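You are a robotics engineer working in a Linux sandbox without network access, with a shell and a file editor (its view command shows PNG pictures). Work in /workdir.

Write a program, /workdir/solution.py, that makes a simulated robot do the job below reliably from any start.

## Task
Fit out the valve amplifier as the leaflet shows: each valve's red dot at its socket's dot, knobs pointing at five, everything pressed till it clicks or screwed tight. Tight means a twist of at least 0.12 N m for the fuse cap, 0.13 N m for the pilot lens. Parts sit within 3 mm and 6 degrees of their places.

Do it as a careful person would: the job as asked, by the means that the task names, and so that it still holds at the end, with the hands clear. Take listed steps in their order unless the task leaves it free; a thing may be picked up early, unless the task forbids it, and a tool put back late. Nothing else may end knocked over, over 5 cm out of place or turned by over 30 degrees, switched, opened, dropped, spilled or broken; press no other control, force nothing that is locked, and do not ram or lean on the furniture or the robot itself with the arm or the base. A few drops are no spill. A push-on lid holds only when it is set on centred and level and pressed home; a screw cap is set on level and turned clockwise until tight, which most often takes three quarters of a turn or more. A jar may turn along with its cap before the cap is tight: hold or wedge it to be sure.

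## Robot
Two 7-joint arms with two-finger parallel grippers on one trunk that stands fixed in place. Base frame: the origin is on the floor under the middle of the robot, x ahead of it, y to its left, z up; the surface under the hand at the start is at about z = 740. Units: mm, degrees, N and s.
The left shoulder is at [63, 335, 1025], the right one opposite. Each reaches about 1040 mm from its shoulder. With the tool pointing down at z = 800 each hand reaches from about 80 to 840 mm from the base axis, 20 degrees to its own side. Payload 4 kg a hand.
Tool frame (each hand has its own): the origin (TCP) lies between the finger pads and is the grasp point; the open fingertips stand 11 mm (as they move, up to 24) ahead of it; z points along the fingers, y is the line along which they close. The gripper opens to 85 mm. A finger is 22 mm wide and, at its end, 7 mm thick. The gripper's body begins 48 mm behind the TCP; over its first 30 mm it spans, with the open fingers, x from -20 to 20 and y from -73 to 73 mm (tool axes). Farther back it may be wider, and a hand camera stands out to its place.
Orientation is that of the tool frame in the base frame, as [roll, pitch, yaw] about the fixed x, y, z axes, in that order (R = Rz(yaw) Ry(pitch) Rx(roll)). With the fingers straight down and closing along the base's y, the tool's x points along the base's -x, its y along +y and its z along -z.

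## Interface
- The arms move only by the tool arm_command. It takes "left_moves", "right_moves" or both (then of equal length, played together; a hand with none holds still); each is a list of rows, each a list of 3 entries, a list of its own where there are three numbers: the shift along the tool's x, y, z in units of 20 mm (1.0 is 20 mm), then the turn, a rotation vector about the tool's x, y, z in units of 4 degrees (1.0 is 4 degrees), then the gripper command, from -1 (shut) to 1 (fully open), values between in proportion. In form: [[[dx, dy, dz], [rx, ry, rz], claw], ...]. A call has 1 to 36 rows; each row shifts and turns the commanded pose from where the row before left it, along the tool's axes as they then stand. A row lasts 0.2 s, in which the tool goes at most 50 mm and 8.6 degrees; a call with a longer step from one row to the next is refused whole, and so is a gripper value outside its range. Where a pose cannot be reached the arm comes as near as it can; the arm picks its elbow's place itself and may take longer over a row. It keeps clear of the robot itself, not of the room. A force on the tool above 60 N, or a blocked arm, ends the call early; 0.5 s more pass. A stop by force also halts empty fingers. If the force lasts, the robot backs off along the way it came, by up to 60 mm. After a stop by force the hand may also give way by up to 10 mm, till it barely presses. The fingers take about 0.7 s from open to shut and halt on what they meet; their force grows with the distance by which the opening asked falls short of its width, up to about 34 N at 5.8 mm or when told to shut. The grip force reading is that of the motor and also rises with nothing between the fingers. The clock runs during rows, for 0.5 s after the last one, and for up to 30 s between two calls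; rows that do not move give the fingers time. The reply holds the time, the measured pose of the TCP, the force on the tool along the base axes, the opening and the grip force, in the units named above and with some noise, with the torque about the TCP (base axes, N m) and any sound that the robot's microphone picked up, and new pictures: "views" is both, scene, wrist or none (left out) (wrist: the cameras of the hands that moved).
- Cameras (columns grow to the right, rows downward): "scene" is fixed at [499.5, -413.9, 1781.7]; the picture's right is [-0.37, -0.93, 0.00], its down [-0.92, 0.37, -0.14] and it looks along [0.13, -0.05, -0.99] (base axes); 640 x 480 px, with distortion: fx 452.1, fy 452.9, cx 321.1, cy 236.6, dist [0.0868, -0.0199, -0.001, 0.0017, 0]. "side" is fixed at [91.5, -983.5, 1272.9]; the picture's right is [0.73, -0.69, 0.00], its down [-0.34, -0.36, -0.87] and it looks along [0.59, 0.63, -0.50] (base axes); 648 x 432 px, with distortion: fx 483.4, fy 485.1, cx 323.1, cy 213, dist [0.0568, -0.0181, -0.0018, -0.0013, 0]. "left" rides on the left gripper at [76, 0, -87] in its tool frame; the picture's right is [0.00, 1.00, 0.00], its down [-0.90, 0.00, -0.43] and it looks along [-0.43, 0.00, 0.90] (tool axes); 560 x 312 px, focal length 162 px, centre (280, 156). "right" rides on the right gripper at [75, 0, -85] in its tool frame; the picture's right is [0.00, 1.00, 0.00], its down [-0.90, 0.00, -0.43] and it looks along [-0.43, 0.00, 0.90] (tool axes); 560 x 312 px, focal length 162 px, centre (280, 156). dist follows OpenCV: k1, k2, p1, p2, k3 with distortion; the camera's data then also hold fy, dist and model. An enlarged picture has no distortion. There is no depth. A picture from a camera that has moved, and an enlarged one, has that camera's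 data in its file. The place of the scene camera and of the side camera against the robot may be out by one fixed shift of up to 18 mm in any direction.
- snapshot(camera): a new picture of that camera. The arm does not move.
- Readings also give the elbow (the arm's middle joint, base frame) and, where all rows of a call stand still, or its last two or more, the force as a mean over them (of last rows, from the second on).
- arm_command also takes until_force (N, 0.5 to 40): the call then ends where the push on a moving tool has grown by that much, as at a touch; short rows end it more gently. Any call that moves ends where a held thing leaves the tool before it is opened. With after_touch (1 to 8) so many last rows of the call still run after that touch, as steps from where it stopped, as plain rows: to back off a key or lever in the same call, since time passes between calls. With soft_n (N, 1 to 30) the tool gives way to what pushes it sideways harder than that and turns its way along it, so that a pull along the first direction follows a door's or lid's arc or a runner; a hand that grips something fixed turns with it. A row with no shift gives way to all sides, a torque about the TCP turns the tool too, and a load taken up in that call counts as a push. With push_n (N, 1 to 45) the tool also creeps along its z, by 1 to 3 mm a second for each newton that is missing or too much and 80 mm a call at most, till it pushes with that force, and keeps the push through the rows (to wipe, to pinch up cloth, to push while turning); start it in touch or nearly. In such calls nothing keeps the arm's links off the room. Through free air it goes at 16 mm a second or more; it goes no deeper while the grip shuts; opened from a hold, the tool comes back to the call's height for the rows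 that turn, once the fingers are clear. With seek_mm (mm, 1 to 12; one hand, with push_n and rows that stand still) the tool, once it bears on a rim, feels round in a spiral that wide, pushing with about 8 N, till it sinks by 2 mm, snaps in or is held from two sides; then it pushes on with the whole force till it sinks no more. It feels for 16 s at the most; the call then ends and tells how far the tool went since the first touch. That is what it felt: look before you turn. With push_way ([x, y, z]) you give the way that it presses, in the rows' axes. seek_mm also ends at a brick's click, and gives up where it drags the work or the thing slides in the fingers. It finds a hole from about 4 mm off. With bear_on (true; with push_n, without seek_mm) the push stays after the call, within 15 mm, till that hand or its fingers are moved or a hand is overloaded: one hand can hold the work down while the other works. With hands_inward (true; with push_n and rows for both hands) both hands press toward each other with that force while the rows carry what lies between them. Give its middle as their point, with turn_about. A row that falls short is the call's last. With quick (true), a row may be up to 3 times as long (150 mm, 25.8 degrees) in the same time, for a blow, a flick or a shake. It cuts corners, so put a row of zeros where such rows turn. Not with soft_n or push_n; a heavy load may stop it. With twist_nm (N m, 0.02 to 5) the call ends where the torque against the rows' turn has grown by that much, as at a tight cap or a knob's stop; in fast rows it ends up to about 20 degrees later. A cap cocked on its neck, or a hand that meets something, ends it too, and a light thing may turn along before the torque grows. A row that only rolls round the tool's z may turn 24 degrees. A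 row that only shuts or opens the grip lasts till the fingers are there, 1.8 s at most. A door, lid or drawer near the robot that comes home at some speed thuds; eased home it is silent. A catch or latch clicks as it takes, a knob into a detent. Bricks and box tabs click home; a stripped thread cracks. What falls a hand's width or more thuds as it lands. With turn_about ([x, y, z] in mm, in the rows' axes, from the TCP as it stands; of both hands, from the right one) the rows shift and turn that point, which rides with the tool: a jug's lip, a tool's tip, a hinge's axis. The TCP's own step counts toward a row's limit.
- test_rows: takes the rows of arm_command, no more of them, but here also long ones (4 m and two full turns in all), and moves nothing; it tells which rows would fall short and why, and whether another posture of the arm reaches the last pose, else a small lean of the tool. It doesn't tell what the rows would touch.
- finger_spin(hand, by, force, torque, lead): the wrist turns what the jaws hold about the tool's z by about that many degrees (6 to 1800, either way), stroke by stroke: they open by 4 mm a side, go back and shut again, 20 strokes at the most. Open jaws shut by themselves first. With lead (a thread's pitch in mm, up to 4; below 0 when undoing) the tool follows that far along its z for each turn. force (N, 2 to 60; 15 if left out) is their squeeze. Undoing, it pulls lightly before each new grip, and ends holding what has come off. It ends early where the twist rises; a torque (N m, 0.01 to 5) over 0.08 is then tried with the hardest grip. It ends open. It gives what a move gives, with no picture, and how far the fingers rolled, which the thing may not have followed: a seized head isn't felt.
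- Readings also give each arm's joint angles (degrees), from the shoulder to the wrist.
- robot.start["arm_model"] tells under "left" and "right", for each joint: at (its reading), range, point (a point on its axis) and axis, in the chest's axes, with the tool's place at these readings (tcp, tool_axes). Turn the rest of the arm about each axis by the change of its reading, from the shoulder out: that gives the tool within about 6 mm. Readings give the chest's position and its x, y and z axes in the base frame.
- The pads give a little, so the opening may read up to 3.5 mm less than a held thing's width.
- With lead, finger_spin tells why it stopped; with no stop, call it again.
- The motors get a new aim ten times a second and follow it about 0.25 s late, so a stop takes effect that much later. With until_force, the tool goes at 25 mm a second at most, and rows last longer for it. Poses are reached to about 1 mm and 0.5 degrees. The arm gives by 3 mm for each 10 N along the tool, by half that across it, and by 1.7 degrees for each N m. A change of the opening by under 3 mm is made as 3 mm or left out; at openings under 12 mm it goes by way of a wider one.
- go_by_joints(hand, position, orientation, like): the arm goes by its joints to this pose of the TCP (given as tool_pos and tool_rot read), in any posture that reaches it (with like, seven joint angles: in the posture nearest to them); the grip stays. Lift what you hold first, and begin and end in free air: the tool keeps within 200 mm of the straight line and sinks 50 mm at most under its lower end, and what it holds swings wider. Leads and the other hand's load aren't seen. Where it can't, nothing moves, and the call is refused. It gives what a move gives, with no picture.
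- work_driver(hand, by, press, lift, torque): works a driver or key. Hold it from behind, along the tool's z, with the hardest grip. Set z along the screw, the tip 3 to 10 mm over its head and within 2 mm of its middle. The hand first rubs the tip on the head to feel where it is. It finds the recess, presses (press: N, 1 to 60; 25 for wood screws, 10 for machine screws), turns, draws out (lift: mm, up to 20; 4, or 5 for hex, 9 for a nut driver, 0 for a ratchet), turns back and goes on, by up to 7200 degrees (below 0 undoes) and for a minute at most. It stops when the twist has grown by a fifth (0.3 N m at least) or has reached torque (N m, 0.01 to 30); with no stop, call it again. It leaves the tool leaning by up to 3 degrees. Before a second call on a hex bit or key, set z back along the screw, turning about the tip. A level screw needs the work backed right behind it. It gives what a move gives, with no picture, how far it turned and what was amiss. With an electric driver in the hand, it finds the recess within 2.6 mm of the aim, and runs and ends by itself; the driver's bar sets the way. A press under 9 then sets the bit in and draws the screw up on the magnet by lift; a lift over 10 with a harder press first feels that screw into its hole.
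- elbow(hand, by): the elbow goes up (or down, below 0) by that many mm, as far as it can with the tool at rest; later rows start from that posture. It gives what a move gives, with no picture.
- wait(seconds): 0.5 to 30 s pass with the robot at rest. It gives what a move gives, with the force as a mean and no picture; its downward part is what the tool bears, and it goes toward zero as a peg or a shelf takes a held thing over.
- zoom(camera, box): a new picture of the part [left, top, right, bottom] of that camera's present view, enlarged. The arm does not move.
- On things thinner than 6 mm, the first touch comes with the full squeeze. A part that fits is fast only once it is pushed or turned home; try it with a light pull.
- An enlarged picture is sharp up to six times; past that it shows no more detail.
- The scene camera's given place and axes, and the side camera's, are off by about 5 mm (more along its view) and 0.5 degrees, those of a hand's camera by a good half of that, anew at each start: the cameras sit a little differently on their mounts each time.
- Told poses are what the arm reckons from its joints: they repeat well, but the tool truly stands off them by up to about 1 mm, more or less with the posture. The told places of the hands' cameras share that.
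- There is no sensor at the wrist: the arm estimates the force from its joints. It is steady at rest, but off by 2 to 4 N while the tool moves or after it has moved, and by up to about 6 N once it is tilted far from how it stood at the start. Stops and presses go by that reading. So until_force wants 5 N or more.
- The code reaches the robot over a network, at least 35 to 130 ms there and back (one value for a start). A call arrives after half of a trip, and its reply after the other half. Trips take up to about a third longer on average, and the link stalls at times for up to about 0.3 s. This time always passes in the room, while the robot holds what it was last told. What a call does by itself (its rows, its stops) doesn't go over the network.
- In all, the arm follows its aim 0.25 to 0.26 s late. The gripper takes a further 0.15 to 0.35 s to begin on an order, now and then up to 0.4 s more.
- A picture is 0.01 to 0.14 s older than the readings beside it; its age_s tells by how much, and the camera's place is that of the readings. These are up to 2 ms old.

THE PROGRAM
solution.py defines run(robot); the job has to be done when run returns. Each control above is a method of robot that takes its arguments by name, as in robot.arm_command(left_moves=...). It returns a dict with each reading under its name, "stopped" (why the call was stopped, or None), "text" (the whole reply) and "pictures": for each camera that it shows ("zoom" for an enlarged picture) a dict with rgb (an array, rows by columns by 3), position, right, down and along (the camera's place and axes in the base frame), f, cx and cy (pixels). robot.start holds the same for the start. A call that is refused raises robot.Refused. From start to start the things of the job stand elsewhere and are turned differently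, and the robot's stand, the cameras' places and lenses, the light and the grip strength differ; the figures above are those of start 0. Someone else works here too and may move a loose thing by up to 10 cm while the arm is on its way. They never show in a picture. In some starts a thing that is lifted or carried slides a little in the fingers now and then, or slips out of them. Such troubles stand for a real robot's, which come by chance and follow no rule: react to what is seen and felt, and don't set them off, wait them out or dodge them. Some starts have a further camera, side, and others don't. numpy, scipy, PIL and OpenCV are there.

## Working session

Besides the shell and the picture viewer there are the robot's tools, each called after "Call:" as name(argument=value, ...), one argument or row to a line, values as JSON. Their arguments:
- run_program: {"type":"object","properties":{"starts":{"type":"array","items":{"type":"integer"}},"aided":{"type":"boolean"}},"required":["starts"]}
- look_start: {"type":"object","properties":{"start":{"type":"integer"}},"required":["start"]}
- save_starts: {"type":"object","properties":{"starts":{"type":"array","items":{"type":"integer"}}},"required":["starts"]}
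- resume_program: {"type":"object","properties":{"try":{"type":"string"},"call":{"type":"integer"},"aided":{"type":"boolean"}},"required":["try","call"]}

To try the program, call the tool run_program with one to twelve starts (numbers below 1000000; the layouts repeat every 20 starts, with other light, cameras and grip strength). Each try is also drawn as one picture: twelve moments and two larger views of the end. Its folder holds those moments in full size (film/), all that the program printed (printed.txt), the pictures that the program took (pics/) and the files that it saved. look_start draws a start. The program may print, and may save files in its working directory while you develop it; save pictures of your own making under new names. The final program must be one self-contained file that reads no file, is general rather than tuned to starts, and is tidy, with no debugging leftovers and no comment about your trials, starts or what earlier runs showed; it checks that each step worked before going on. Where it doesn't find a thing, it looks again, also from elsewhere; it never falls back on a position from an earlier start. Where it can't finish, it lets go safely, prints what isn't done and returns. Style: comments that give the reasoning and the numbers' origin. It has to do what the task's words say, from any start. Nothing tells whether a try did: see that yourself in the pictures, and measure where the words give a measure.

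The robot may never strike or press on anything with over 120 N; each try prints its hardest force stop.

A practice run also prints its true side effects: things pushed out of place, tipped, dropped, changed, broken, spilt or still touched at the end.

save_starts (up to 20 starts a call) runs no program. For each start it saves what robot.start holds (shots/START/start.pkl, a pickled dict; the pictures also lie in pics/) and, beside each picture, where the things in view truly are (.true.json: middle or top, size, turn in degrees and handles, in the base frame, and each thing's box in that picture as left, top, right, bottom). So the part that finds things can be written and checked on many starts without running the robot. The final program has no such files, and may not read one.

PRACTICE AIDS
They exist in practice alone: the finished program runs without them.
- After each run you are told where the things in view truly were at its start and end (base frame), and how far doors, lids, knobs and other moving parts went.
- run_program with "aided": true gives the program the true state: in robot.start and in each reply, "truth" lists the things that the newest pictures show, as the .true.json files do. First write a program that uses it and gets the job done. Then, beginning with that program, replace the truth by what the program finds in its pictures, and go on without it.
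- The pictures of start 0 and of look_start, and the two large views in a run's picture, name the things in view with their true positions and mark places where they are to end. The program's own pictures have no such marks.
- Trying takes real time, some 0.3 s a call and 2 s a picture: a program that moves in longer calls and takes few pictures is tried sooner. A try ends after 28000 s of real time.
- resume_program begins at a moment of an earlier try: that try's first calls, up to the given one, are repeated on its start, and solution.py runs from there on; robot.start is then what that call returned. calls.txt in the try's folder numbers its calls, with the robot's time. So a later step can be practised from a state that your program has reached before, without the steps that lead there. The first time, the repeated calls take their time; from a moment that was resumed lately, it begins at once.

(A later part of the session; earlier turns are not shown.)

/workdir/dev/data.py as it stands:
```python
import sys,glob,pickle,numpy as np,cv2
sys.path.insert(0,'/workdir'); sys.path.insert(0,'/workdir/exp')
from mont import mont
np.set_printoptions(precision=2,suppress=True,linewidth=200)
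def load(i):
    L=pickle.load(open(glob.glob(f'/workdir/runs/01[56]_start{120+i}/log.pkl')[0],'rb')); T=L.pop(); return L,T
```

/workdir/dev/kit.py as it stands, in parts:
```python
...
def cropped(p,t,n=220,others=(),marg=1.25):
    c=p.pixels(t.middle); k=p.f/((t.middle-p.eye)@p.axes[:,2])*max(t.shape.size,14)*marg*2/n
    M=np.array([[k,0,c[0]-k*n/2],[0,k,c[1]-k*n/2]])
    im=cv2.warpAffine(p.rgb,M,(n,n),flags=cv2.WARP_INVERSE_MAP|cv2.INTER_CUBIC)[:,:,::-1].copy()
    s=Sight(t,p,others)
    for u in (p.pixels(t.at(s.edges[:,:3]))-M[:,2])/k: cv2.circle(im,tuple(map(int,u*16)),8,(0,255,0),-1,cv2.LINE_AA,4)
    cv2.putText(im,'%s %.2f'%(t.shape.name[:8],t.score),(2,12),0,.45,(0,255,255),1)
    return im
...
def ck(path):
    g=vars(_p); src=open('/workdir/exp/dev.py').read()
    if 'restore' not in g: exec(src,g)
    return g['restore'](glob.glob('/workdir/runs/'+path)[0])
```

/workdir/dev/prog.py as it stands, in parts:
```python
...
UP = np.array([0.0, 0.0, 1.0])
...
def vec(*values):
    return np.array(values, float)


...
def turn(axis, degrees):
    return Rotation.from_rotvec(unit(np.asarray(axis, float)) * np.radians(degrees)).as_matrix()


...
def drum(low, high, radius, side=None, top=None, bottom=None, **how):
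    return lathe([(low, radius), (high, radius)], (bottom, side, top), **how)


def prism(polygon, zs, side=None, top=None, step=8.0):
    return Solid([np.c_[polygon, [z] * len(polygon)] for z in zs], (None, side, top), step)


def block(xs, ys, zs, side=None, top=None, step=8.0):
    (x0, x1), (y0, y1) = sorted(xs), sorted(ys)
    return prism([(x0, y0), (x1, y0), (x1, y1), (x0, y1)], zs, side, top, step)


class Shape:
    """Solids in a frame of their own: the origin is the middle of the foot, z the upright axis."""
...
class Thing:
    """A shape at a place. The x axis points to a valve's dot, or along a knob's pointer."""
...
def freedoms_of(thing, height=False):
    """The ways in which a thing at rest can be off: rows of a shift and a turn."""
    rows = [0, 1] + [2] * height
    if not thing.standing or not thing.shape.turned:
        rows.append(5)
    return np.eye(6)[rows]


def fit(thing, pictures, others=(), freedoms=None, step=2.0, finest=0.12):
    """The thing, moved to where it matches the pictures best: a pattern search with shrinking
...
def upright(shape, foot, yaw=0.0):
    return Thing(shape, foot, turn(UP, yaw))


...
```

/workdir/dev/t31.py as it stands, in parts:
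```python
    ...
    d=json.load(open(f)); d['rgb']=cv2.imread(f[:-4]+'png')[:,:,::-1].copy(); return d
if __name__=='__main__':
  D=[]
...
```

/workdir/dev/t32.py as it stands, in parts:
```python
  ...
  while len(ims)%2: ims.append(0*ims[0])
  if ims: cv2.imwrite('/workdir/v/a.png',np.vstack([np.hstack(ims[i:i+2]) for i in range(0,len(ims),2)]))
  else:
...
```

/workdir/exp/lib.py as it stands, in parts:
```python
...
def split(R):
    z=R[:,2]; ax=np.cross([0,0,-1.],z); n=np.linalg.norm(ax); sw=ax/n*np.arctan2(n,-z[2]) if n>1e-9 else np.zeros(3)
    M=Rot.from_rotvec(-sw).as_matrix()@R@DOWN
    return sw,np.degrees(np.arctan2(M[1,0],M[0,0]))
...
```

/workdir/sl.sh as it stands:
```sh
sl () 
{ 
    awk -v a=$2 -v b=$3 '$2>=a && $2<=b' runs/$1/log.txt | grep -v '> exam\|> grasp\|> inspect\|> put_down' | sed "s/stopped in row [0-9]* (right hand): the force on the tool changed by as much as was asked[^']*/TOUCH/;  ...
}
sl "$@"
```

Call:
run_program(
  starts=[181,182,183,186],
  aided=true,
)

```text
start 181: the program ran to its end; ended at 1269 s after 592 calls; force stops 0; side effects: none; picture: runs/040_start181/film.png
truly, at the start (base frame, mm): pilot bulb middle [651.0, -696.0, 752.0], turned -67.0 degrees; guard rail middle [774.0, -175.0, 814.0], turned -16.0 degrees; guard rail middle [820.0, -188.0, 814.0], turned -16.0 degrees; rectifier valve middle [638.0, -114.0, 756.0], turned 64.0 degrees; power valve middle [610.0, -180.0, 798.0], turned -133.0 degrees; power valve middle [552.0, -131.0, 756.0], turned -87.0 degrees; preamp valve middle [709.0, -248.0, 750.0], turned -176.0 degrees; shield can middle [494.0, -375.0, 754.0], turned 112.0 degrees; preamp valve middle [608.0, -236.0, 782.0], turned -48.0 degrees; shield can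 middle [579.0, -353.0, 754.0], turned -51.0 degrees; preamp valve middle [495.0, -206.0, 750.0], turned 176.0 degrees; shield can middle [475.0, -612.0, 754.0], turned 8.0 degrees; pointer knob middle [569.0, -486.0, 750.0], turned -54.0 degrees; pointer knob middle [512.0, -532.0, 750.0], turned 108.0 degrees; pointer knob middle [599.0, -549.0, 750.0], turned 174.0 degrees; fuse cap middle [579.0, -416.0, 750.0], turned 121.0 degrees
truly, at the end (base frame, mm): glass fuse middle [630.0, -630.0, 743.0], turned -179.0 degrees; pilot bulb middle [678.0, -389.0, 806.0], turned 22.0 degrees; guard rail middle [774.0, -175.0, 814.0], turned -16.0 degrees; guard rail middle [820.0, -188.0, 814.0], turned -16.0 degrees; rectifier valve middle [795.0, -443.0, 838.0], turned -90.0 degrees; power valve middle [795.0, -545.0, 845.0], turned -90.0 degrees; power valve middle [795.0, -494.0, 845.0], turned -90.0 degrees; preamp valve middle [581.0, -394.0, 750.0], turned 19.0 degrees; shield can middle [734.0, -574.0, 826.0], turned 135.0 degrees; preamp valve middle [742.0, -349.0, 804.0], turned 10.0 degrees; shield can middle [619.0, -320.0, 754.0], turned -149.0 degrees; preamp valve middle [734.0, -522.0, 823.0], turned -90.0 degrees; shield can middle [734.0, -522.0, 826.0], turned -170.0 degrees; pointer knob middle [447.0, -570.0, 750.0], turned -90.0 degrees; pointer knob middle [512.0, -532.0, 750.0], turned 108.0 degrees; pointer knob middle [599.0, -549.0, 750.0], turned 174.0 degrees
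CRASH

start 182: the program ran to its end; ended at 637 s after 297 calls; force stops 0; side effects: none; picture: runs/040_start182/film.png
truly, at the start (base frame, mm): pilot bulb middle [474.0, -681.0, 752.0], turned -28.0 degrees; guard rail middle [713.0, -211.0, 814.0], turned 5.0 degrees; guard rail middle [761.0, -206.0, 814.0], turned 5.0 degrees; rectifier valve middle [624.0, -153.0, 756.0], turned -86.0 degrees; power valve middle [562.0, -117.0, 756.0], turned -85.0 degrees; power valve middle [451.0, -189.0, 756.0], turned 147.0 degrees; preamp valve middle [592.0, -294.0, 750.0], turned 89.0 degrees; shield can middle [587.0, -435.0, 754.0], turned 130.0 degrees; preamp valve middle [562.0, -247.0, 782.0], turned -58.0 degrees; shield can middle [443.0, -420.0, 754.0], turned -44.0 degrees; preamp valve middle [484.0, -283.0, 750.0], turned -116.0 degrees; shield can middle [592.0, -508.0, 754.0], turned -20.0 degrees; pointer knob middle [492.0, -587.0, 750.0], turned -13.0 degrees; pointer knob middle [572.0, -609.0, 750.0], turned 114.0 degrees; pointer knob middle [415.0, -580.0, 750.0], turned -160.0 degrees; fuse cap middle [535.0, -533.0, 750.0], turned 94.0 degrees
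truly, at the end (base frame, mm): glass fuse middle [576.0, -702.0, 760.0], turned -81.0 degrees; pilot bulb middle [474.0, -681.0, 752.0], turned -28.0 degrees; guard rail middle [716.0, -211.0, 814.0], turned 5.0 degrees; guard rail middle [761.0, -206.0, 814.0], turned 5.0 degrees; rectifier valve middle [795.0, -443.0, 838.0], turned -90.0 degrees; power valve middle [597.0, -527.0, 756.0], turned -63.0 degrees; power valve middle [447.0, -225.0, 756.0], turned 155.0 degrees; preamp valve middle [592.0, -295.0, 750.0], turned 88.0 degrees; shield can middle [616.0, -407.0, 754.0], turned 40.0 degrees; preamp valve middle [634.0, -342.0, 768.0], turned -72.0 degrees; shield can middle [443.0, -420.0, 754.0], turned -44.0 degrees; preamp valve middle [463.0, -565.0, 750.0], turned 137.0 degrees; shield can middle [601.0, -460.0, 754.0], turned -88.0 degrees; pointer knob middle [501.0, -589.0, 750.0], turned -33.0 degrees; pointer knob middle [572.0, -609.0, 750.0], turned 114.0 degrees; pointer knob middle [415.0, -580.0, 750.0], turned -160.0 degrees
CRASH

start 183: the program ran to its end; ended at 1718 s after 910 calls; force stops 0; side effects: none; picture: runs/040_start183/film.png
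truly, at the start (base frame, mm): glass fuse middle [626.0, -714.0, 760.0], turned -99.0 degrees; pilot bulb middle [566.0, -597.0, 752.0], turned 113.0 degrees; guard rail middle [794.0, -207.0, 814.0], turned 11.0 degrees; guard rail middle [841.0, -198.0, 814.0], turned 11.0 degrees; rectifier valve middle [661.0, -128.0, 756.0], turned -119.0 degrees; power valve middle [646.0, -193.0, 798.0], turned -129.0 degrees; power valve middle [474.0, -172.0, 756.0], turned -108.0 degrees; preamp valve middle [708.0, -248.0, 782.0], turned -119.0 degrees; shield can middle [607.0, -539.0, 754.0], turned -96.0 degrees; preamp valve middle [648.0, -249.0, 782.0], turned -44.0 degrees; shield can middle [549.0, -498.0, 754.0], turned -160.0 degrees; preamp valve middle [508.0, -272.0, 750.0], turned -37.0 degrees; shield can middle [565.0, -406.0, 754.0], turned 7.0 degrees; pointer knob middle [483.0, -480.0, 750.0], turned -73.0 degrees; pointer knob middle [609.0, -636.0, 750.0], turned -166.0 degrees; pointer knob middle [494.0, -715.0, 750.0], turned 80.0 degrees
truly, at the end (base frame, mm): glass fuse middle [589.0, -633.0, 743.0], turned -161.0 degrees; pilot bulb middle [470.0, -570.0, 773.0], turned 109.0 degrees; guard rail middle [794.0, -207.0, 814.0], turned 11.0 degrees; guard rail middle [841.0, -198.0, 814.0], turned 11.0 degrees; rectifier valve middle [795.0, -443.0, 838.0], turned -90.0 degrees; power valve middle [795.0, -545.0, 845.0], turned -89.0 degrees; power valve middle [795.0, -494.0, 845.0], turned -89.0 degrees; preamp valve middle [734.0, -522.0, 823.0], turned -90.0 degrees; shield can middle [734.0, -522.0, 826.0], turned -120.0 degrees; preamp valve middle [701.0, -387.0, 822.0], turned -74.0 degrees; shield can middle [412.0, -649.0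, 754.0], turned 80.0 degrees; preamp valve middle [484.0, -392.0, 765.0], turned 42.0 degrees; shield can middle [396.0, -545.0, 754.0], turned 142.0 degrees; pointer knob middle [437.0, -492.0, 755.0], turned -71.0 degrees; pointer knob middle [609.0, -636.0, 750.0], turned -166.0 degrees; pointer knob middle [513.0, -718.0, 750.0], turned 75.0 degrees
CRASH

start 186: the program ran to its end; ended at 1676 s after 843 calls; force stops 0; side effects: none; picture: runs/040_start186/film.png
truly, at the start (base frame, mm): glass fuse middle [601.0, -718.0, 760.0], turned -103.0 degrees; pilot bulb middle [488.0, -667.0, 752.0], turned -56.0 degrees; guard rail middle [804.0, -198.0, 814.0], turned 2.0 degrees; guard rail middle [852.0, -197.0, 814.0], turned 2.0 degrees; rectifier valve middle [716.0, -98.0, 756.0], turned 63.0 degrees; power valve middle [642.0, -128.0, 756.0], turned 97.0 degrees; power valve middle [518.0, -111.0, 756.0], turned -17.0 degrees; preamp valve middle [721.0, -260.0, 782.0], turned -122.0 degrees; shield can middle [562.0, -409.0, 754.0], turned 154.0 degrees; preamp valve middle [661.0, -258.0, 782.0], turned -47.0 degrees; shield can middle [495.0, -318.0, 754.0], turned -64.0 degrees; preamp valve middle [496.0, -220.0, 750.0], turned -168.0 degrees; shield can middle [577.0, -476.0, 754.0], turned -23.0 degrees; pointer knob middle [521.0, -575.0, 750.0], turned 33.0 degrees; pointer knob middle [579.0, -561.0, 750.0], turned 73.0 degrees; pointer knob middle [442.0, -546.0, 750.0], turned -84.0 degrees
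truly, at the end (base frame, mm): glass fuse middle [692.0, -479.0, 810.0], turned -96.0 degrees; pilot bulb middle [523.0, -617.0, 752.0], turned -38.0 degrees; guard rail middle [740.0, -657.0, 844.0], turned -90.0 degrees; guard rail middle [740.0, -323.0, 844.0], turned -90.0 degrees; rectifier valve middle [795.0, -443.0, 838.0], turned -90.0 degrees; power valve middle [795.0, -494.0, 845.0], turned -91.0 degrees; power valve middle [467.0, -443.0, 756.0], turned 41.0 degrees; preamp valve middle [734.0, -522.0, 823.0], turned -90.0 degrees; shield can middle [734.0, -574.0, 826.0], turned 48.0 degrees; preamp valve middle [734.0, -470.0, 823.0], turned -90.0 degrees; shield can middle [734.0, -470.0, 826.0], turned 57.0 degrees; preamp valve middle [734.0, -574.0, 823.0], turned -90.0 degrees; shield can middle [448.0, -712.0, 754.0], turned 15.0 degrees; pointer knob middle [521.0, -575.0, 750.0], turned 33.0 degrees; pointer knob middle [677.0, -590.0, 808.0], turned -89.0 degrees; pointer knob middle [677.0, -525.0, 808.0], turned -90.0 degrees
```

```bash
cd /workdir; for r in runs/040*; do echo == $r; grep -A14 CRASH $r/log.txt | tail -8; grep "DROPPED\|LANDED\|GAVE\|left the tool;\| ! " $r/log.txt | grep -v "! install the held thing left the tool$\|! restage the held thing\|! put_down the held" | cut -c1-170; done;  W=200 ./sl.sh 040_start186 770 845
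```

```text
== runs/040_start181
    for t in self.candidates(shape, pictures, widely)
             ~~~~~~~~~~~~~~~^^^^^^^^^^^^^^^^^^^^^^^^^
  File "solution.py", line 641, in candidates
    for guess in guesses(thing, yaws, where, pictures, self.things(self.ledge), times * (self.missing(shape) + 5))]
                 ~~~~~~~^^^^^^^^^^^^^^^^^^^^^^^^^^^^^^^^^^^^^^^^^^^^^^^^^^^^^^^^^^^^^^^^^^^^^^^^^^^^^^^^^^^^^^^^^^
  File "solution.py", line 553, in guesses
    slant = np.linalg.norm(spots[:, None, :2] - eyes[:, :2], axis=-1) / (eyes[:, 2] - spots[:, 2:])
                                                ~~~~^^^^^^^
 246 204 DROPPED preamp valve row 6 of 13 [ 721.  -446.1  864.1]
 248 208 LANDED preamp valve [([742.0, -349.0, 804.0], 10.0, 91, [790.0, 818.0])]
 347 308 DROPPED preamp valve row 13 of 27 [ 539.2 -390.1  814.8]
 350 312 LANDED preamp valve [([581.0, -394.0, 750.0], 19.0, 91, [736.0, 764.0])]
 377 342 DROPPED shield can row 29 of 36 [ 453.5 -578.2  817.7]
 380 346 LANDED shield can [([619.0, -320.0, 754.0], -149.0, 90, [738.0, 770.0]), ([465.0, -570.0, 768.0], 62.0, 0, [740.0, 796.0])]
 419 389 ! grasp the fingers did not shut to the width of the shield can
 419 389 ! install the fingers did not shut to the width of the shield can
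 496 467 ! grasp the shield can is no longer where it was
 496 467 ! restage the shield can is no longer where it was
 572 550 DROPPED fuse row 2 of 16 [ 653.6 -580.9  831.8]
 575 554 LANDED fuse [([630.0, -630.0, 743.0], -179.0, 90, [739.0, 747.0])]
 587 572 DROPPED pilot lens row 1 of 18 [ 722.2 -734.1  796.4]
 590 578 LANDED pilot lens []
 600 592 ! make_room the fingers can't get at the fuse cap
== runs/040_start182
    for t in self.candidates(shape, pictures, widely)
             ~~~~~~~~~~~~~~~^^^^^^^^^^^^^^^^^^^^^^^^^
  File "solution.py", line 641, in candidates
    for guess in guesses(thing, yaws, where, pictures, self.things(self.ledge), times * (self.missing(shape) + 5))]
                 ~~~~~~~^^^^^^^^^^^^^^^^^^^^^^^^^^^^^^^^^^^^^^^^^^^^^^^^^^^^^^^^^^^^^^^^^^^^^^^^^^^^^^^^^^^^^^^^^^
  File "solution.py", line 553, in guesses
    slant = np.linalg.norm(spots[:, None, :2] - eyes[:, :2], axis=-1) / (eyes[:, 2] - spots[:, 2:])
                                                ~~~~^^^^^^^
 247 201 DROPPED power valve row 5 of 17 [ 632.9 -533.6  880.5]
 249 205 LANDED power valve [([597.0, -527.0, 756.0], -63.0, 91, [733.0, 780.0])]
 262 223 DROPPED power valve row 3 of 22 [ 450.8 -276.3  818. ]
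 265 227 LANDED power valve [([447.0, -225.0, 756.0], 155.0, 92, [733.0, 779.0])]
 285 250 DROPPED preamp valve row 4 of 13 [ 681.5 -404.1  851.2]
 288 254 LANDED preamp valve [([634.0, -342.0, 768.0], -72.0, 0, [740.0, 796.0])]
 308 280 DROPPED preamp valve row 23 of 30 [ 448.1 -632.6  815.8]
 311 284 LANDED preamp valve [([463.0, -565.0, 750.0], 137.0, 91, [736.0, 764.0])]
 323 296 ! make_room the fingers can't get at the preamp valve
== runs/040_start183
    for t in self.candidates(shape, pictures, widely)
             ~~~~~~~~~~~~~~~^^^^^^^^^^^^^^^^^^^^^^^^^
  File "solution.py", line 641, in candidates
    for guess in guesses(thing, yaws, where, pictures, self.things(self.ledge), times * (self.missing(shape) + 5))]
                 ~~~~~~~^^^^^^^^^^^^^^^^^^^^^^^^^^^^^^^^^^^^^^^^^^^^^^^^^^^^^^^^^^^^^^^^^^^^^^^^^^^^^^^^^^^^^^^^^^
  File "solution.py", line 553, in guesses
    slant = np.linalg.norm(spots[:, None, :2] - eyes[:, :2], axis=-1) / (eyes[:, 2] - spots[:, 2:])
                                                ~~~~^^^^^^^
 274 233 DROPPED preamp valve row 5 of 12 [ 724.  -444.7  865.3]
 276 237 LANDED preamp valve [([701.0, -387.0, 822.0], -74.0, 0, [794.0, 850.0])]
 318 281 DROPPED preamp valve row 9 of 21 [ 453.7 -481.3  815. ]
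 321 285 LANDED preamp valve [([484.0, -392.0, 765.0], 42.0, 179, [737.0, 794.0])]
 354 317 DROPPED shield can row 29 of 36 [ 452.  -572.5  813.4]
 356 321 LANDED shield can [([412.0, -649.0, 754.0], 80.0, 90, [736.0, 771.0])]
 428 395 ! grasp the shield can is no longer where it was
 428 395 ! restage the shield can is no longer where it was
 443 413 ! grasp the shield can is no longer where it was
 443 413 ! install the shield can is no longer where it was
 454 430 ! grasp the fingers did not shut to the width of the shield can
 454 430 ! install the fingers did not shut to the width of the shield can
 463 442 ! grasp the shield can is no longer where it was
 463 442 ! install the shield can is no longer where it was
 473 459 ! grasp the fingers did not shut to the width of the shield can
 473 459 ! install the fingers did not shut to the width of the shield can
 485 477 ! grasp the fingers did not shut to the width of the shield can
 485 477 ! install the fingers did not shut to the width of the shield can
 496 495 ! grasp the fingers did not shut to the width of the shield can
 496 495 ! install the fingers did not shut to the width of the shield can
 509 513 ! grasp the fingers did not shut to the width of the shield can
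 509 513 ! install the fingers did not shut to the width of the shield can
 522 531 ! grasp the fingers did not shut to the width of the shield can
 522 531 ! install the fingers did not shut to the width of the shield can
 530 543 ! grasp the shield can is no longer where it was
 530 543 ! install the shield can is no longer where it was
 542 560 ! grasp the fingers did not shut to the width of the shield can
 542 560 ! install the fingers did not shut to the width of the shield can
 547 566 ! fit_part the shield can could not be fitted
 547 566 GAVE UP the shield can could not be fitted
 681 764 ! fit_part the pilot bulb could not be fitted
 681 764 GAVE UP the pilot bulb could not be fitted
 687 772 DROPPED fuse row 1 of 14 [ 550.5 -624.8  803.3]
 689 776 LANDED fuse [([589.0, -633.0, 743.0], -161.0, 90, [739.0, 748.0])]
 704 799 DROPPED knob row 2 of 29 [ 503.7 -691.5  797.6]
 707 803 LANDED knob [([513.0, -718.0, 750.0], 75.0, 0, [740.0, 761.0])]
 724 821 ! grasp the fuse cap is no longer where it was
 724 821 ! restage the fuse cap is no longer where it was
 756 864 DROPPED fuse cap row 0 of 5 [ 470.1 -569.7  797.6]
 760 870 LANDED fuse cap []
 765 878 DROPPED knob row 1 of 12 [ 553.6 -473.2  799.9]
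 767 882 LANDED knob [([437.0, -492.0, 755.0], -71.0, 77, [737.0, 773.0])]
 788 910 ! make_room the fingers can't get at the knob
== runs/040_start186
 212 161 DROPPED power valve row 26 of 36 [ 483.1 -423.3  832.7]
 215 165 LANDED power valve [([467.0, -443.0, 756.0], 41.0, 92, [733.0, 779.0])]
 419 357 DROPPED shield can row 14 of 33 [ 517.1 -558.7  818. ]
 422 361 LANDED shield can [([448.0, -712.0, 754.0], 15.0, 90, [735.0, 774.0])]
 493 423 DROPPED pilot bulb row 2 of 17 [ 546.2 -581.4  799.3]
 496 427 LANDED pilot bulb [([523.0, -617.0, 752.0], -38.0, 0, [740.0, 765.0])]
 508 445 DROPPED fuse row 9 of 16 [ 718.1 -414.8  865.8]
 510 449 LANDED fuse [([692.0, -479.0, 810.0], -96.0, 0, [794.0, 826.0])]
 527 469 DROPPED pilot lens row 8 of 25 [ 477.3 -664.9  810. ]
 531 475 LANDED pilot lens []
 536 483 DROPPED fuse cap row 4 of 21 [ 572.7 -659.2  797.3]
 540 489 LANDED fuse cap []
 543 495 ! grasp the knob is no longer where it was
 543 495 ! restage the knob is no longer where it was
 682 709 ! fit_part the knob could not be fitted
 682 709 GAVE UP the knob could not be fitted
770 MOVED guard rail [742.0, -660.0, 864.0] -90.0 1 -> [741.0, -658.0, 868.0] -90.0 1
771 MOVED guard rail [741.0, -658.0, 868.0] -90.0 1 -> [741.0, -658.0, 863.0] -90.0 1
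771 {until_force: 6.0} [736.3 -657.1 950.3] F [-0.4 -0.7 0.9] w 8.1 [TOUCH]
772 MOVED guard rail [741.0, -658.0, 863.0] -90.0 1 -> [743.0, -658.0, 869.0] -90.0 1
773 MOVED guard rail [743.0, -658.0, 869.0] -90.0 1 -> [742.0, -658.0, 864.0] -90.0 1
773 {until_force: 6.0} [737.6 -657.5 950.9] F [0.1 0.3 3.1] w 8.1 [TOUCH]
774 MOVED guard rail [742.0, -658.0, 864.0] -90.0 1 -> [741.0, -660.0, 867.0] -90.0 1
775 MOVED guard rail [741.0, -660.0, 867.0] -90.0 1 -> [741.0, -660.0, 864.0] -90.0 1
775 {until_force: 6.0} [736.7 -658.9 950.7] F [-0.4 -1.1 1.2] w 8.1 [TOUCH]
776 MOVED guard rail [741.0, -660.0, 864.0] -90.0 1 -> [742.0, -657.0, 868.0] -90.0 1
777 MOVED guard rail [742.0, -657.0, 868.0] -90.0 1 -> [741.0, -655.0, 855.0] -90.0 1
777 {until_force: 6.0} [736.3 -654.1 942.1] F [-1.2 -0.5 1.3] w 8.1 []
778 MOVED guard rail [741.0, -655.0, 855.0] -90.0 1 -> [741.0, -657.0, 844.0] -90.0 0
778 {until_force: 6.0} [736.2 -656.6 930.8] F [-1.9 -1. 1.9] w 8.1 [TOUCH]
779 {push_n: 20, soft_n: 2} [736.3 -657.1 930.6] F [-4.3 -0.3 19.5] w 8.1 []
784 < inspect guard rail [740. -657.6 843.9] yaw-0.1 [T [-0. 0.6 0.1] y-90.0 t0]
784 < install True
784 > fit_part guard rail [740.2 -323.4 843.9] yaw-0.1
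787 < examine guard rail [859.3 -196.4 813.9] yaw-88.2 s1.35 [T [-0.3 0.4 0.1] y2.0 t0]
787 > install guard rail [859.3 -196.4 813.9] yaw-88.2 s1.35 [T [-0.3 0.4 0.1] y2.0 t0] ([1.7 -3.2 144.9], A[-180. 10. -20.], 8, 28.00) guard rail [740.2 -323.4 843.9] yaw-0.1
792 {until_force: 8} [855.9 -197.7 889.3] F [0.3 -1. 1.6] w 27.6 []
795 MOVED guard rail [814.0, -198.0, 844.0] 2.0 8 -> [821.0, -198.0, 848.0] 2.0 18
798 INHAND guard rail A [0.2 10.2 -0.8] w 8.1 [(([-1. , 0.4, 0.4]), -90.0, 1)] yaw -180
799 {until_force: 8} [739.6 -322.9 944.3] F [-0.4 -0.3 0.4] w 8.1 []
800 {until_force: 6.0} [738.9 -323.1 919.3] F [-2.2 -1.4 4.6] w 8.1 []
801 {until_force: 6.0} [739. -323.1 919.3] F [-1.9 -1.5 4.8] w 8.1 []
802 {push_n: 20, soft_n: 2} [739.3 -323. 919.1] F [-2.1 -1.2 18.9] w 7.5 []
804 MOVED guard rail [740.0, -323.0, 844.0] -90.0 0 -> [740.0, -326.0, 844.0] -90.0 2
807 < inspect guard rail [740.5 -326. 843.9] yaw0.2 [T [-0.5 -0. 0.1] y-90.0 t2]
811 {until_force: 8} [739.4 -329.4 919.4] F [0. -0.5 1.9] w 28.1 []
813 MOVED guard rail [740.0, -326.0, 844.0] -90.0 2 -> [740.0, -323.0, 844.0] -90.0 0
817 < inspect guard rail [740.3 -323.5 843.9] yaw-0.4 [T [-0.3 0.5 0.1] y-90.0 t0]
817 < install True
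```

```bash
cd /workdir && W=200 ./sl.sh 040_start186 735 770; W=200 ./sl.sh 040_start183 395 445 | grep -v "^[0-9]* [<>] inspect"; W=200 ./sl.sh 040_start183 566 620; W=200 ./sl.sh 040_start186 489 530
```

```text
736 < examine knob [443.9 -620.1 750.5] yaw0.4 s1.63 [T [2.1 0.1 -0.5] y-90.0 t0]
740 {until_force: 8} [443.9 -620.7 778.9] F [-0.6 -1.3 1.1] w 32.8 []
743 INHAND knob A [-0.1 0.1 0.] w 12.0 [(([1.7, 0.1, 0.4]), -90.0, 1)] yaw -0
744 {until_force: 8} [675.2 -590.6 851.9] F [-0.9 -0.7 0.8] w 12.0 []
745 MOVED pointer knob [677.0, -590.0, 823.0] -90.0 1 -> [677.0, -590.0, 809.0] -90.0 1
745 {until_force: 6.0} [675.2 -590.5 837.2] F [-0.9 1. 6.4] w 12.0 []
746 {push_n: 18, soft_n: 2} [675. -590.3 835.9] F [-2.6 0.8 17.8] w 12.0 [heard: snap]
751 < inspect knob [674.7 -590.6 808.] yaw0.3 [T [2.3 0.6 -0.] y-89.0 t0]
751 < install True
751 > fit_part guard rail [739.7 -657.4 843.9] yaw-0.1
753 < examine guard rail [804.5 -200.1 813.9] yaw-87.7 s1.23 [T [-0.5 2.1 0.1] y2.0 t0]
755 < examine guard rail [852.3 -197.4 813.9] yaw-87.8 s1.36 [T [-0.3 0.4 0.1] y2.0 t0]
755 > install guard rail [804.5 -200.1 813.9] yaw-87.7 s1.23 [T [-0.5 2.1 0.1] y2.0 t0] ([3. -1.6 145.], A[-180. 18. -10.], 8, 28.00) guard rail [739.7 -657.4 843.9] yaw-0.1
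760 {until_force: 8} [803.7 -203.4 889.1] F [-0.5 0.7 1.5] w 28.1 []
762 MOVED guard rail [852.0, -197.0, 814.0] 2.0 0 -> [859.0, -196.0, 814.0] 2.0 0
766 INHAND guard rail A [-0.2 17.8 -1.] w 8.1 [(([2.1, -1.1, -11.5]), -90.0, 1)] yaw 180
767 {until_force: 8} [736.4 -656.1 950.8] F [-0.6 -1.1 1.9] w 8.1 [TOUCH]
768 MOVED guard rail [741.0, -658.0, 864.0] -90.0 1 -> [742.0, -659.0, 868.0] -90.0 1
769 MOVED guard rail [742.0, -659.0, 868.0] -90.0 1 -> [742.0, -660.0, 864.0] -90.0 1
769 {until_force: 6.0} [736.5 -658.2 951.3] F [-1.5 -0.7 3.8] w 8.1 [TOUCH]
770 MOVED guard rail [742.0, -660.0, 864.0] -90.0 1 -> [741.0, -658.0, 868.0] -90.0 1
395 < examine shield can [394.4 -543.5 754.7] L-128 s1.08 [T [1.6 -1.5 -0.7] y142.0 t90]
395 ! grasp the shield can is no longer where it was
395 ! restage the shield can is no longer where it was
395 > recover the shield can is no longer where it was
405 < examine shield can [397.1 -545.7 754.7] L-128 s1.12 [T [-1.1 0.7 -0.7] y142.0 t90]
407 < examine shield can [396.6 -645.1 768.2] yaw0.0 s0.75 [T [15.4 -3.9 -14.2] y80.0 t90]
407 > install shield can [396.6 -645.1 768.2] yaw0.0 s0.75 [T [15.4 -3.9 -14.2] y80.0 t90] ([-1.1 1.9 59.8], A[-60. 8. 0.], 29, 49.00) shield can [734. -573.6 826.2] yaw0.1
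413 < examine shield can [398.2 -647.2 768.2] yaw0.0 s0.73 [T [13.8 -1.8 -14.2] y80.0 t90]
413 ! grasp the shield can is no longer where it was
413 ! install the shield can is no longer where it was
413 > recover the shield can is no longer where it was
418 < examine shield can [398.1 -647.4 768.2] yaw0.0 s0.74 [T [13.9 -1.6 -14.2] y80.0 t90]
418 > install shield can [398.1 -647.4 768.2] yaw0.0 s0.74 [T [13.9 -1.6 -14.2] y80.0 t90] ([-1.9 1.1 59.8], A[-30. 8. 0.], 29, 49.00) shield can [734. -573.6 826.2] yaw0.1
424 < examine shield can [398. -649.2 768.2] yaw0.0 s0.71 [T [14. 0.2 -14.2] y80.0 t90]
428 {until_force: 8} [395.7 -646.2 800.2] F [1.1 1.2 0.4] w 49.3 []
430 ! grasp the fingers did not shut to the width of the shield can
430 ! install the fingers did not shut to the width of the shield can
430 > recover the fingers did not shut to the width of the shield can
436 < examine shield can [399. -645.1 768.2] yaw0.0 s0.76 [T [13. -3.9 -14.2] y80.0 t90]
436 > install shield can [399. -645.1 768.2] yaw0.0 s0.76 [T [13. -3.9 -14.2] y80.0 t90] ([1.6 -1.6 59.8], A[-45. -8. 0.], 29, 49.00) shield can [734. -573.6 826.2] yaw0.1
442 < examine shield can [396.7 -646.9 768.2] yaw0.0 s0.74 [T [15.3 -2.1 -14.2] y80.0 t90]
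442 ! grasp the shield can is no longer where it was
442 ! install the shield can is no longer where it was
442 > recover the shield can is no longer where it was
566 < examine shield can [397.6 -649.8 768.2] yaw0.0 s0.71 [T [14.4 0.8 -14.2] y80.0 t90]
566 ! fit_part the shield can could not be fitted
566 GAVE UP the shield can could not be fitted
566 > fit_part pilot bulb [677.8 -389.6 806.2] yaw0.1
566 > restage pilot bulb [565.8 -597.4 752.7] yaw0.0 s1.71 [T [0.2 0.4 -0.7] y113.0 t0] ([0. 0. 38.6], A[-30. 0. 0.], 10.50, 30.50)
572 < examine pilot bulb [565. -597.2 752.7] yaw0.0 s1.77 [T [1. 0.2 -0.7] y113.0 t0]
576 {until_force: 8} [565.5 -597.2 779.] F [0.5 0.5 0.] w 30.8 []
580 INHAND pilot bulb A [-30. -0.1 0.1] w 10.1 [(([-0.1, 0. , -0.2]), 113.0, 0)] yaw -0
581 {until_force: 5} [495.1 -619.5 779.1] F [0.4 1.9 1.2] w 10.1 [TOUCH]
585 < examine pilot bulb [494.9 -619.3 752.7] yaw0.0 s1.66 [T [0.1 -0.7 -0.7] y113.0 t0]
585 > restage pilot bulb [494.9 -619.3 752.7] yaw0.0 s1.66 [T [0.1 -0.7 -0.7] y113.0 t0] ([0. 0. 38.6], A[-30. 0. 0.], 10.50, 30.50)
590 {until_force: 8} [494.7 -618.9 778.8] F [1.2 1.6 1.6] w 30.5 []
594 INHAND pilot bulb A [-29.7 -0.3 0.2] w 10.1 [(([0.9, -0. , -0.4]), 112.0, 0)] yaw 0
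595 {until_force: 5} [494.5 -620. 778.7] F [0.3 2.2 2.2] w 10.1 [TOUCH]
599 < examine pilot bulb [495.2 -620.3 752.7] yaw0.0 s1.68 [T [-0.2 0.3 -0.7] y112.0 t0]
599 > restage pilot bulb [495.2 -620.3 752.7] yaw0.0 s1.68 [T [-0.2 0.3 -0.7] y112.0 t0] ([0. 0. 38.6], A[-30. 0. 0.], 10.50, 30.50)
605 < examine pilot bulb [495.1 -620.1 752.7] yaw0.0 s1.70 [T [-0.1 0.1 -0.7] y112.0 t0]
609 {until_force: 8} [494.7 -620. 778.9] F [1.5 1.3 1.4] w 30.0 []
613 INHAND pilot bulb A [-30.1 -0.2 -0.2] w 10.1 [(([0.7, -0.4, -0.8]), 112.0, 0)] yaw -0
614 {until_force: 5} [494.4 -619.4 779.] F [0.3 1.1 0.9] w 10.1 [TOUCH]
618 < examine pilot bulb [494.8 -619.6 752.7] yaw0.0 s1.69 [T [0.2 -0.4 -0.7] y112.0 t0]
618 > restage pilot bulb [494.8 -619.6 752.7] yaw0.0 s1.69 [T [0.2 -0.4 -0.7] y112.0 t0] ([0. 0. 38.6], A[-30. 0. 0.], 10.50, 30.50)
489 LANDED fuse cap []
489 > fit_part knob [675. -460.3 808.] yaw-0.1
489 > restage knob [581. -562.6 750.5] yaw163.2 s1.66 [T [-2. 1.6 -0.5] y73.0 t0] ([0. 0. 36.8], A[-180. 0. 0.], 12, 32.00)
495 ! grasp the knob is no longer where it was
495 ! restage the knob is no longer where it was
495 > recover the knob is no longer where it was
500 < examine pilot lens [501.4 -597.6 754.4] yaw0.0 s1.73
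503 < examine knob [558.1 -481.9 750.5] yaw156.1 s1.70 [T [-2.1 0.9 -0.5] y66.0 t0]
505 < examine fuse cap [557.8 -702.2 750.2] yaw0.0 s1.27
505 > restage knob [558.1 -481.9 750.5] yaw156.1 s1.70 [T [-2.1 0.9 -0.5] y66.0 t0] ([0. 0. 36.8], A[-180. 0. 0.], 12, 32.00)
510 {until_force: 8} [558.1 -481.8 776.4] F [-0.4 -0.7 0.9] w 32.0 []
514 INHAND knob A [179.8 0.1 -0.] w 12.0 [(([3.6, 0.1, -2.5]), -94.0, 1)] yaw -0
515 {until_force: 5} [444.6 -620.3 778.8] F [-0.9 0.5 1.9] w 12.0 [TOUCH]
519 < examine knob [446.2 -620.6 750.5] yaw-4.6 s1.66 [T [1.8 -0.4 -0.5] y-94.0 t0]
519 > restage knob [446.2 -620.6 750.5] yaw-4.6 s1.66 [T [1.8 -0.4 -0.5] y-94.0 t0] ([0. 0. 36.8], A[0. 0. 0.], 12, 32.00)
525 < examine knob [446. -620.6 750.5] yaw-4.6 s1.66 [T [2. -0.4 -0.5] y-94.0 t0]
529 {until_force: 8} [446.4 -620.3 777.2] F [-0.2 -1.9 2.1] w 32.5 []
```

```bash
cd /workdir/dev && cat > t34.py <<'EOF'
from kit import *
import prog as _p
fs=sorted(glob.glob('/workdir/runs/04*/drop_*.pkl'))
def drop(f): return ck(f.split('runs/')[1])
if __name__=='__main__':
  rows=[]
  for f in fs:
    name,T,P,things=drop(f)
    if sys.argv[1:] and not any(a in name for a in sys.argv[1:]): continue
    ims=[cv2.resize(p.rgb[:,:,::-1],(373,208),interpolation=cv2.INTER_AREA) for p in P[:4]]
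    cv2.putText(ims[0],f.split('start')[1]+' '+name,(2,12),0,.45,(0,255,255),1)
    while len(ims)<4: ims.append(0*ims[0])
    rows.append(np.hstack(ims))
  cv2.imwrite('/workdir/v/a.png',np.vstack(rows))
EOF
python3 t34.py knob lens cap
```

```text
(no output)
```

View /workdir/v/a.png

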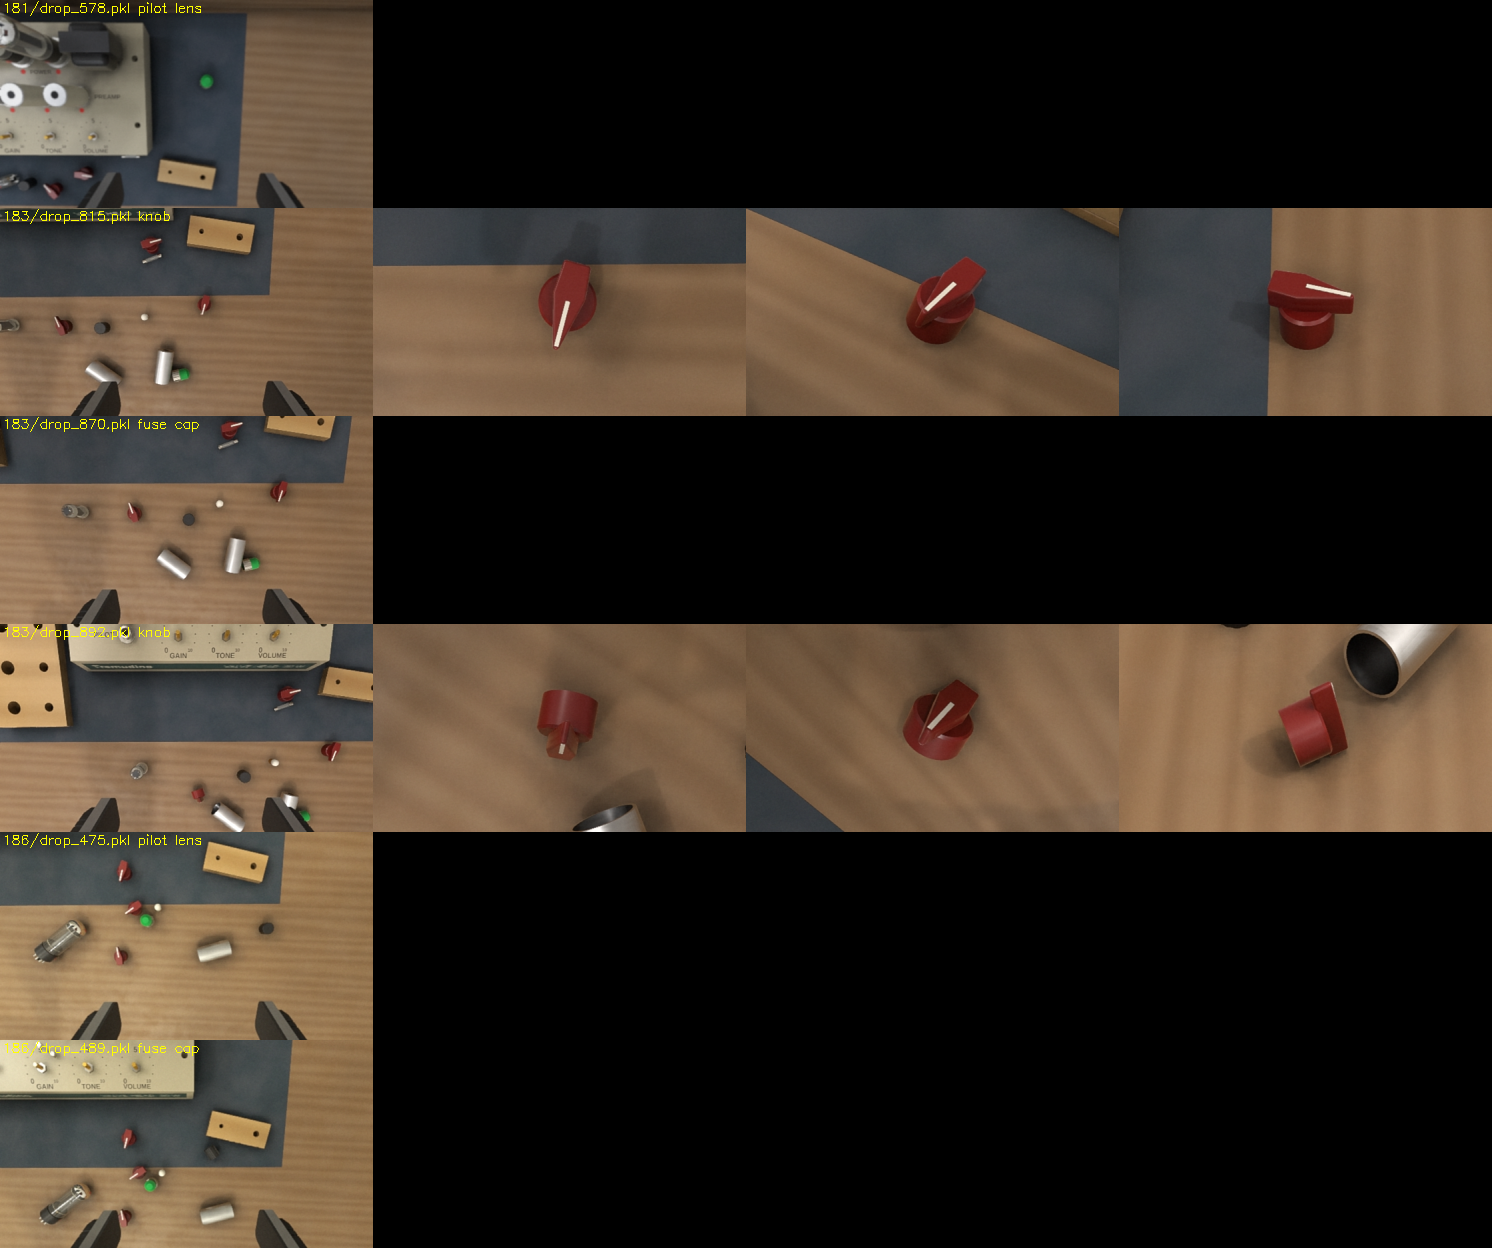

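```bash
cd /workdir/dev && cat > t35.py <<'EOF'
from t34 import *
def knob(h,r=11.1,nose=17.5,tail=13.6):
    return Shape("knob", drum(0, h, r, "red", "red", "red"),
             prism([(-tail, -5), (-2.5, -5.75), (nose, -1.2), (nose, 1.2), (-2.5, 5.75), (-tail, 5)], (h, 21), "red", "red", 2),
             block((0, 16.4), (-0.9, 0.9), (21, 21.2), None, "white", 1.5), turned=False)
name,T,P,things=drop('/workdir/runs/040_start183/drop_815.pkl')
for h in (7,11,12,13,14,15):
    K=knob(h); t=upright(K,vec(*T[0]['centre'][:2],740),T[0]['yaw']+90)
    f=fit(t,P[1:],freedoms=freedoms_of(t,True)); print(h,f.score,f.foot,f.yaw)
K=knob(13); t=fit(upright(K,vec(*T[0]['centre'][:2],740),T[0]['yaw']+90),P[1:])
r1=np.hstack([cropped(p,t,380,marg=1.1) for p in P[1:]])
name,T,P,things=drop('/workdir/runs/040_start183/drop_892.pkl'); print(T)
best=[]
for y in range(0,360,30):
    A=turn(UP,y)@turn([0,1,0],-77); t=Thing(K,vec(*T[0]['centre'])-A[:,2]*10.5,A); best.append(fit(t,P[1:],freedoms=np.eye(6)[[0,1,2,5]],finest=1))
t=fit(max(best,key=lambda t:t.score),P[1:],freedoms=np.eye(6)); print(t.score,t.middle,t.axes)
cv2.imwrite('/workdir/v/a.png',np.vstack([r1,np.hstack([cropped(p,t,380,marg=1.1) for p in P[1:]])]))
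EOF
python3 t35.py; python3 t34.py preamp fuse bulb; cp ../v/a.png ../v/b.png; python3 t35.py >/dev/null
```

```text
7 1.3808633326231872 [ 515.2 -718.5  739.2] 164.64879208670945
11 1.4544638788419506 [ 515.4 -718.5  739.4] 164.64879208670945
12 1.4777469962094054 [ 515.4 -718.5  739.5] 164.64879208670945
13 1.5368669401966568 [ 515.2 -718.4  739.4] 164.99999999983498
14 1.5180540137781782 [ 515.2 -718.5  739.1] 164.2975841735839
15 1.4957453275883945 [ 515.2 -718.5  739.2] 164.64879208670945
[{'name': 'pointer knob', 'centre': [437.0, -492.0, 755.0], 'size': [22.0, 32.0, 21.0], 'yaw': -71.0, 'tilt': 77, 'foot_top_z': [737.0, 773.0]}]
1.283443985859553 [ 436.3 -492.   752.8] [[ 0.2 -0.3 -0.9]
 [ 0.1  0.9 -0.3]
 [ 1.   0.   0.2]]
```

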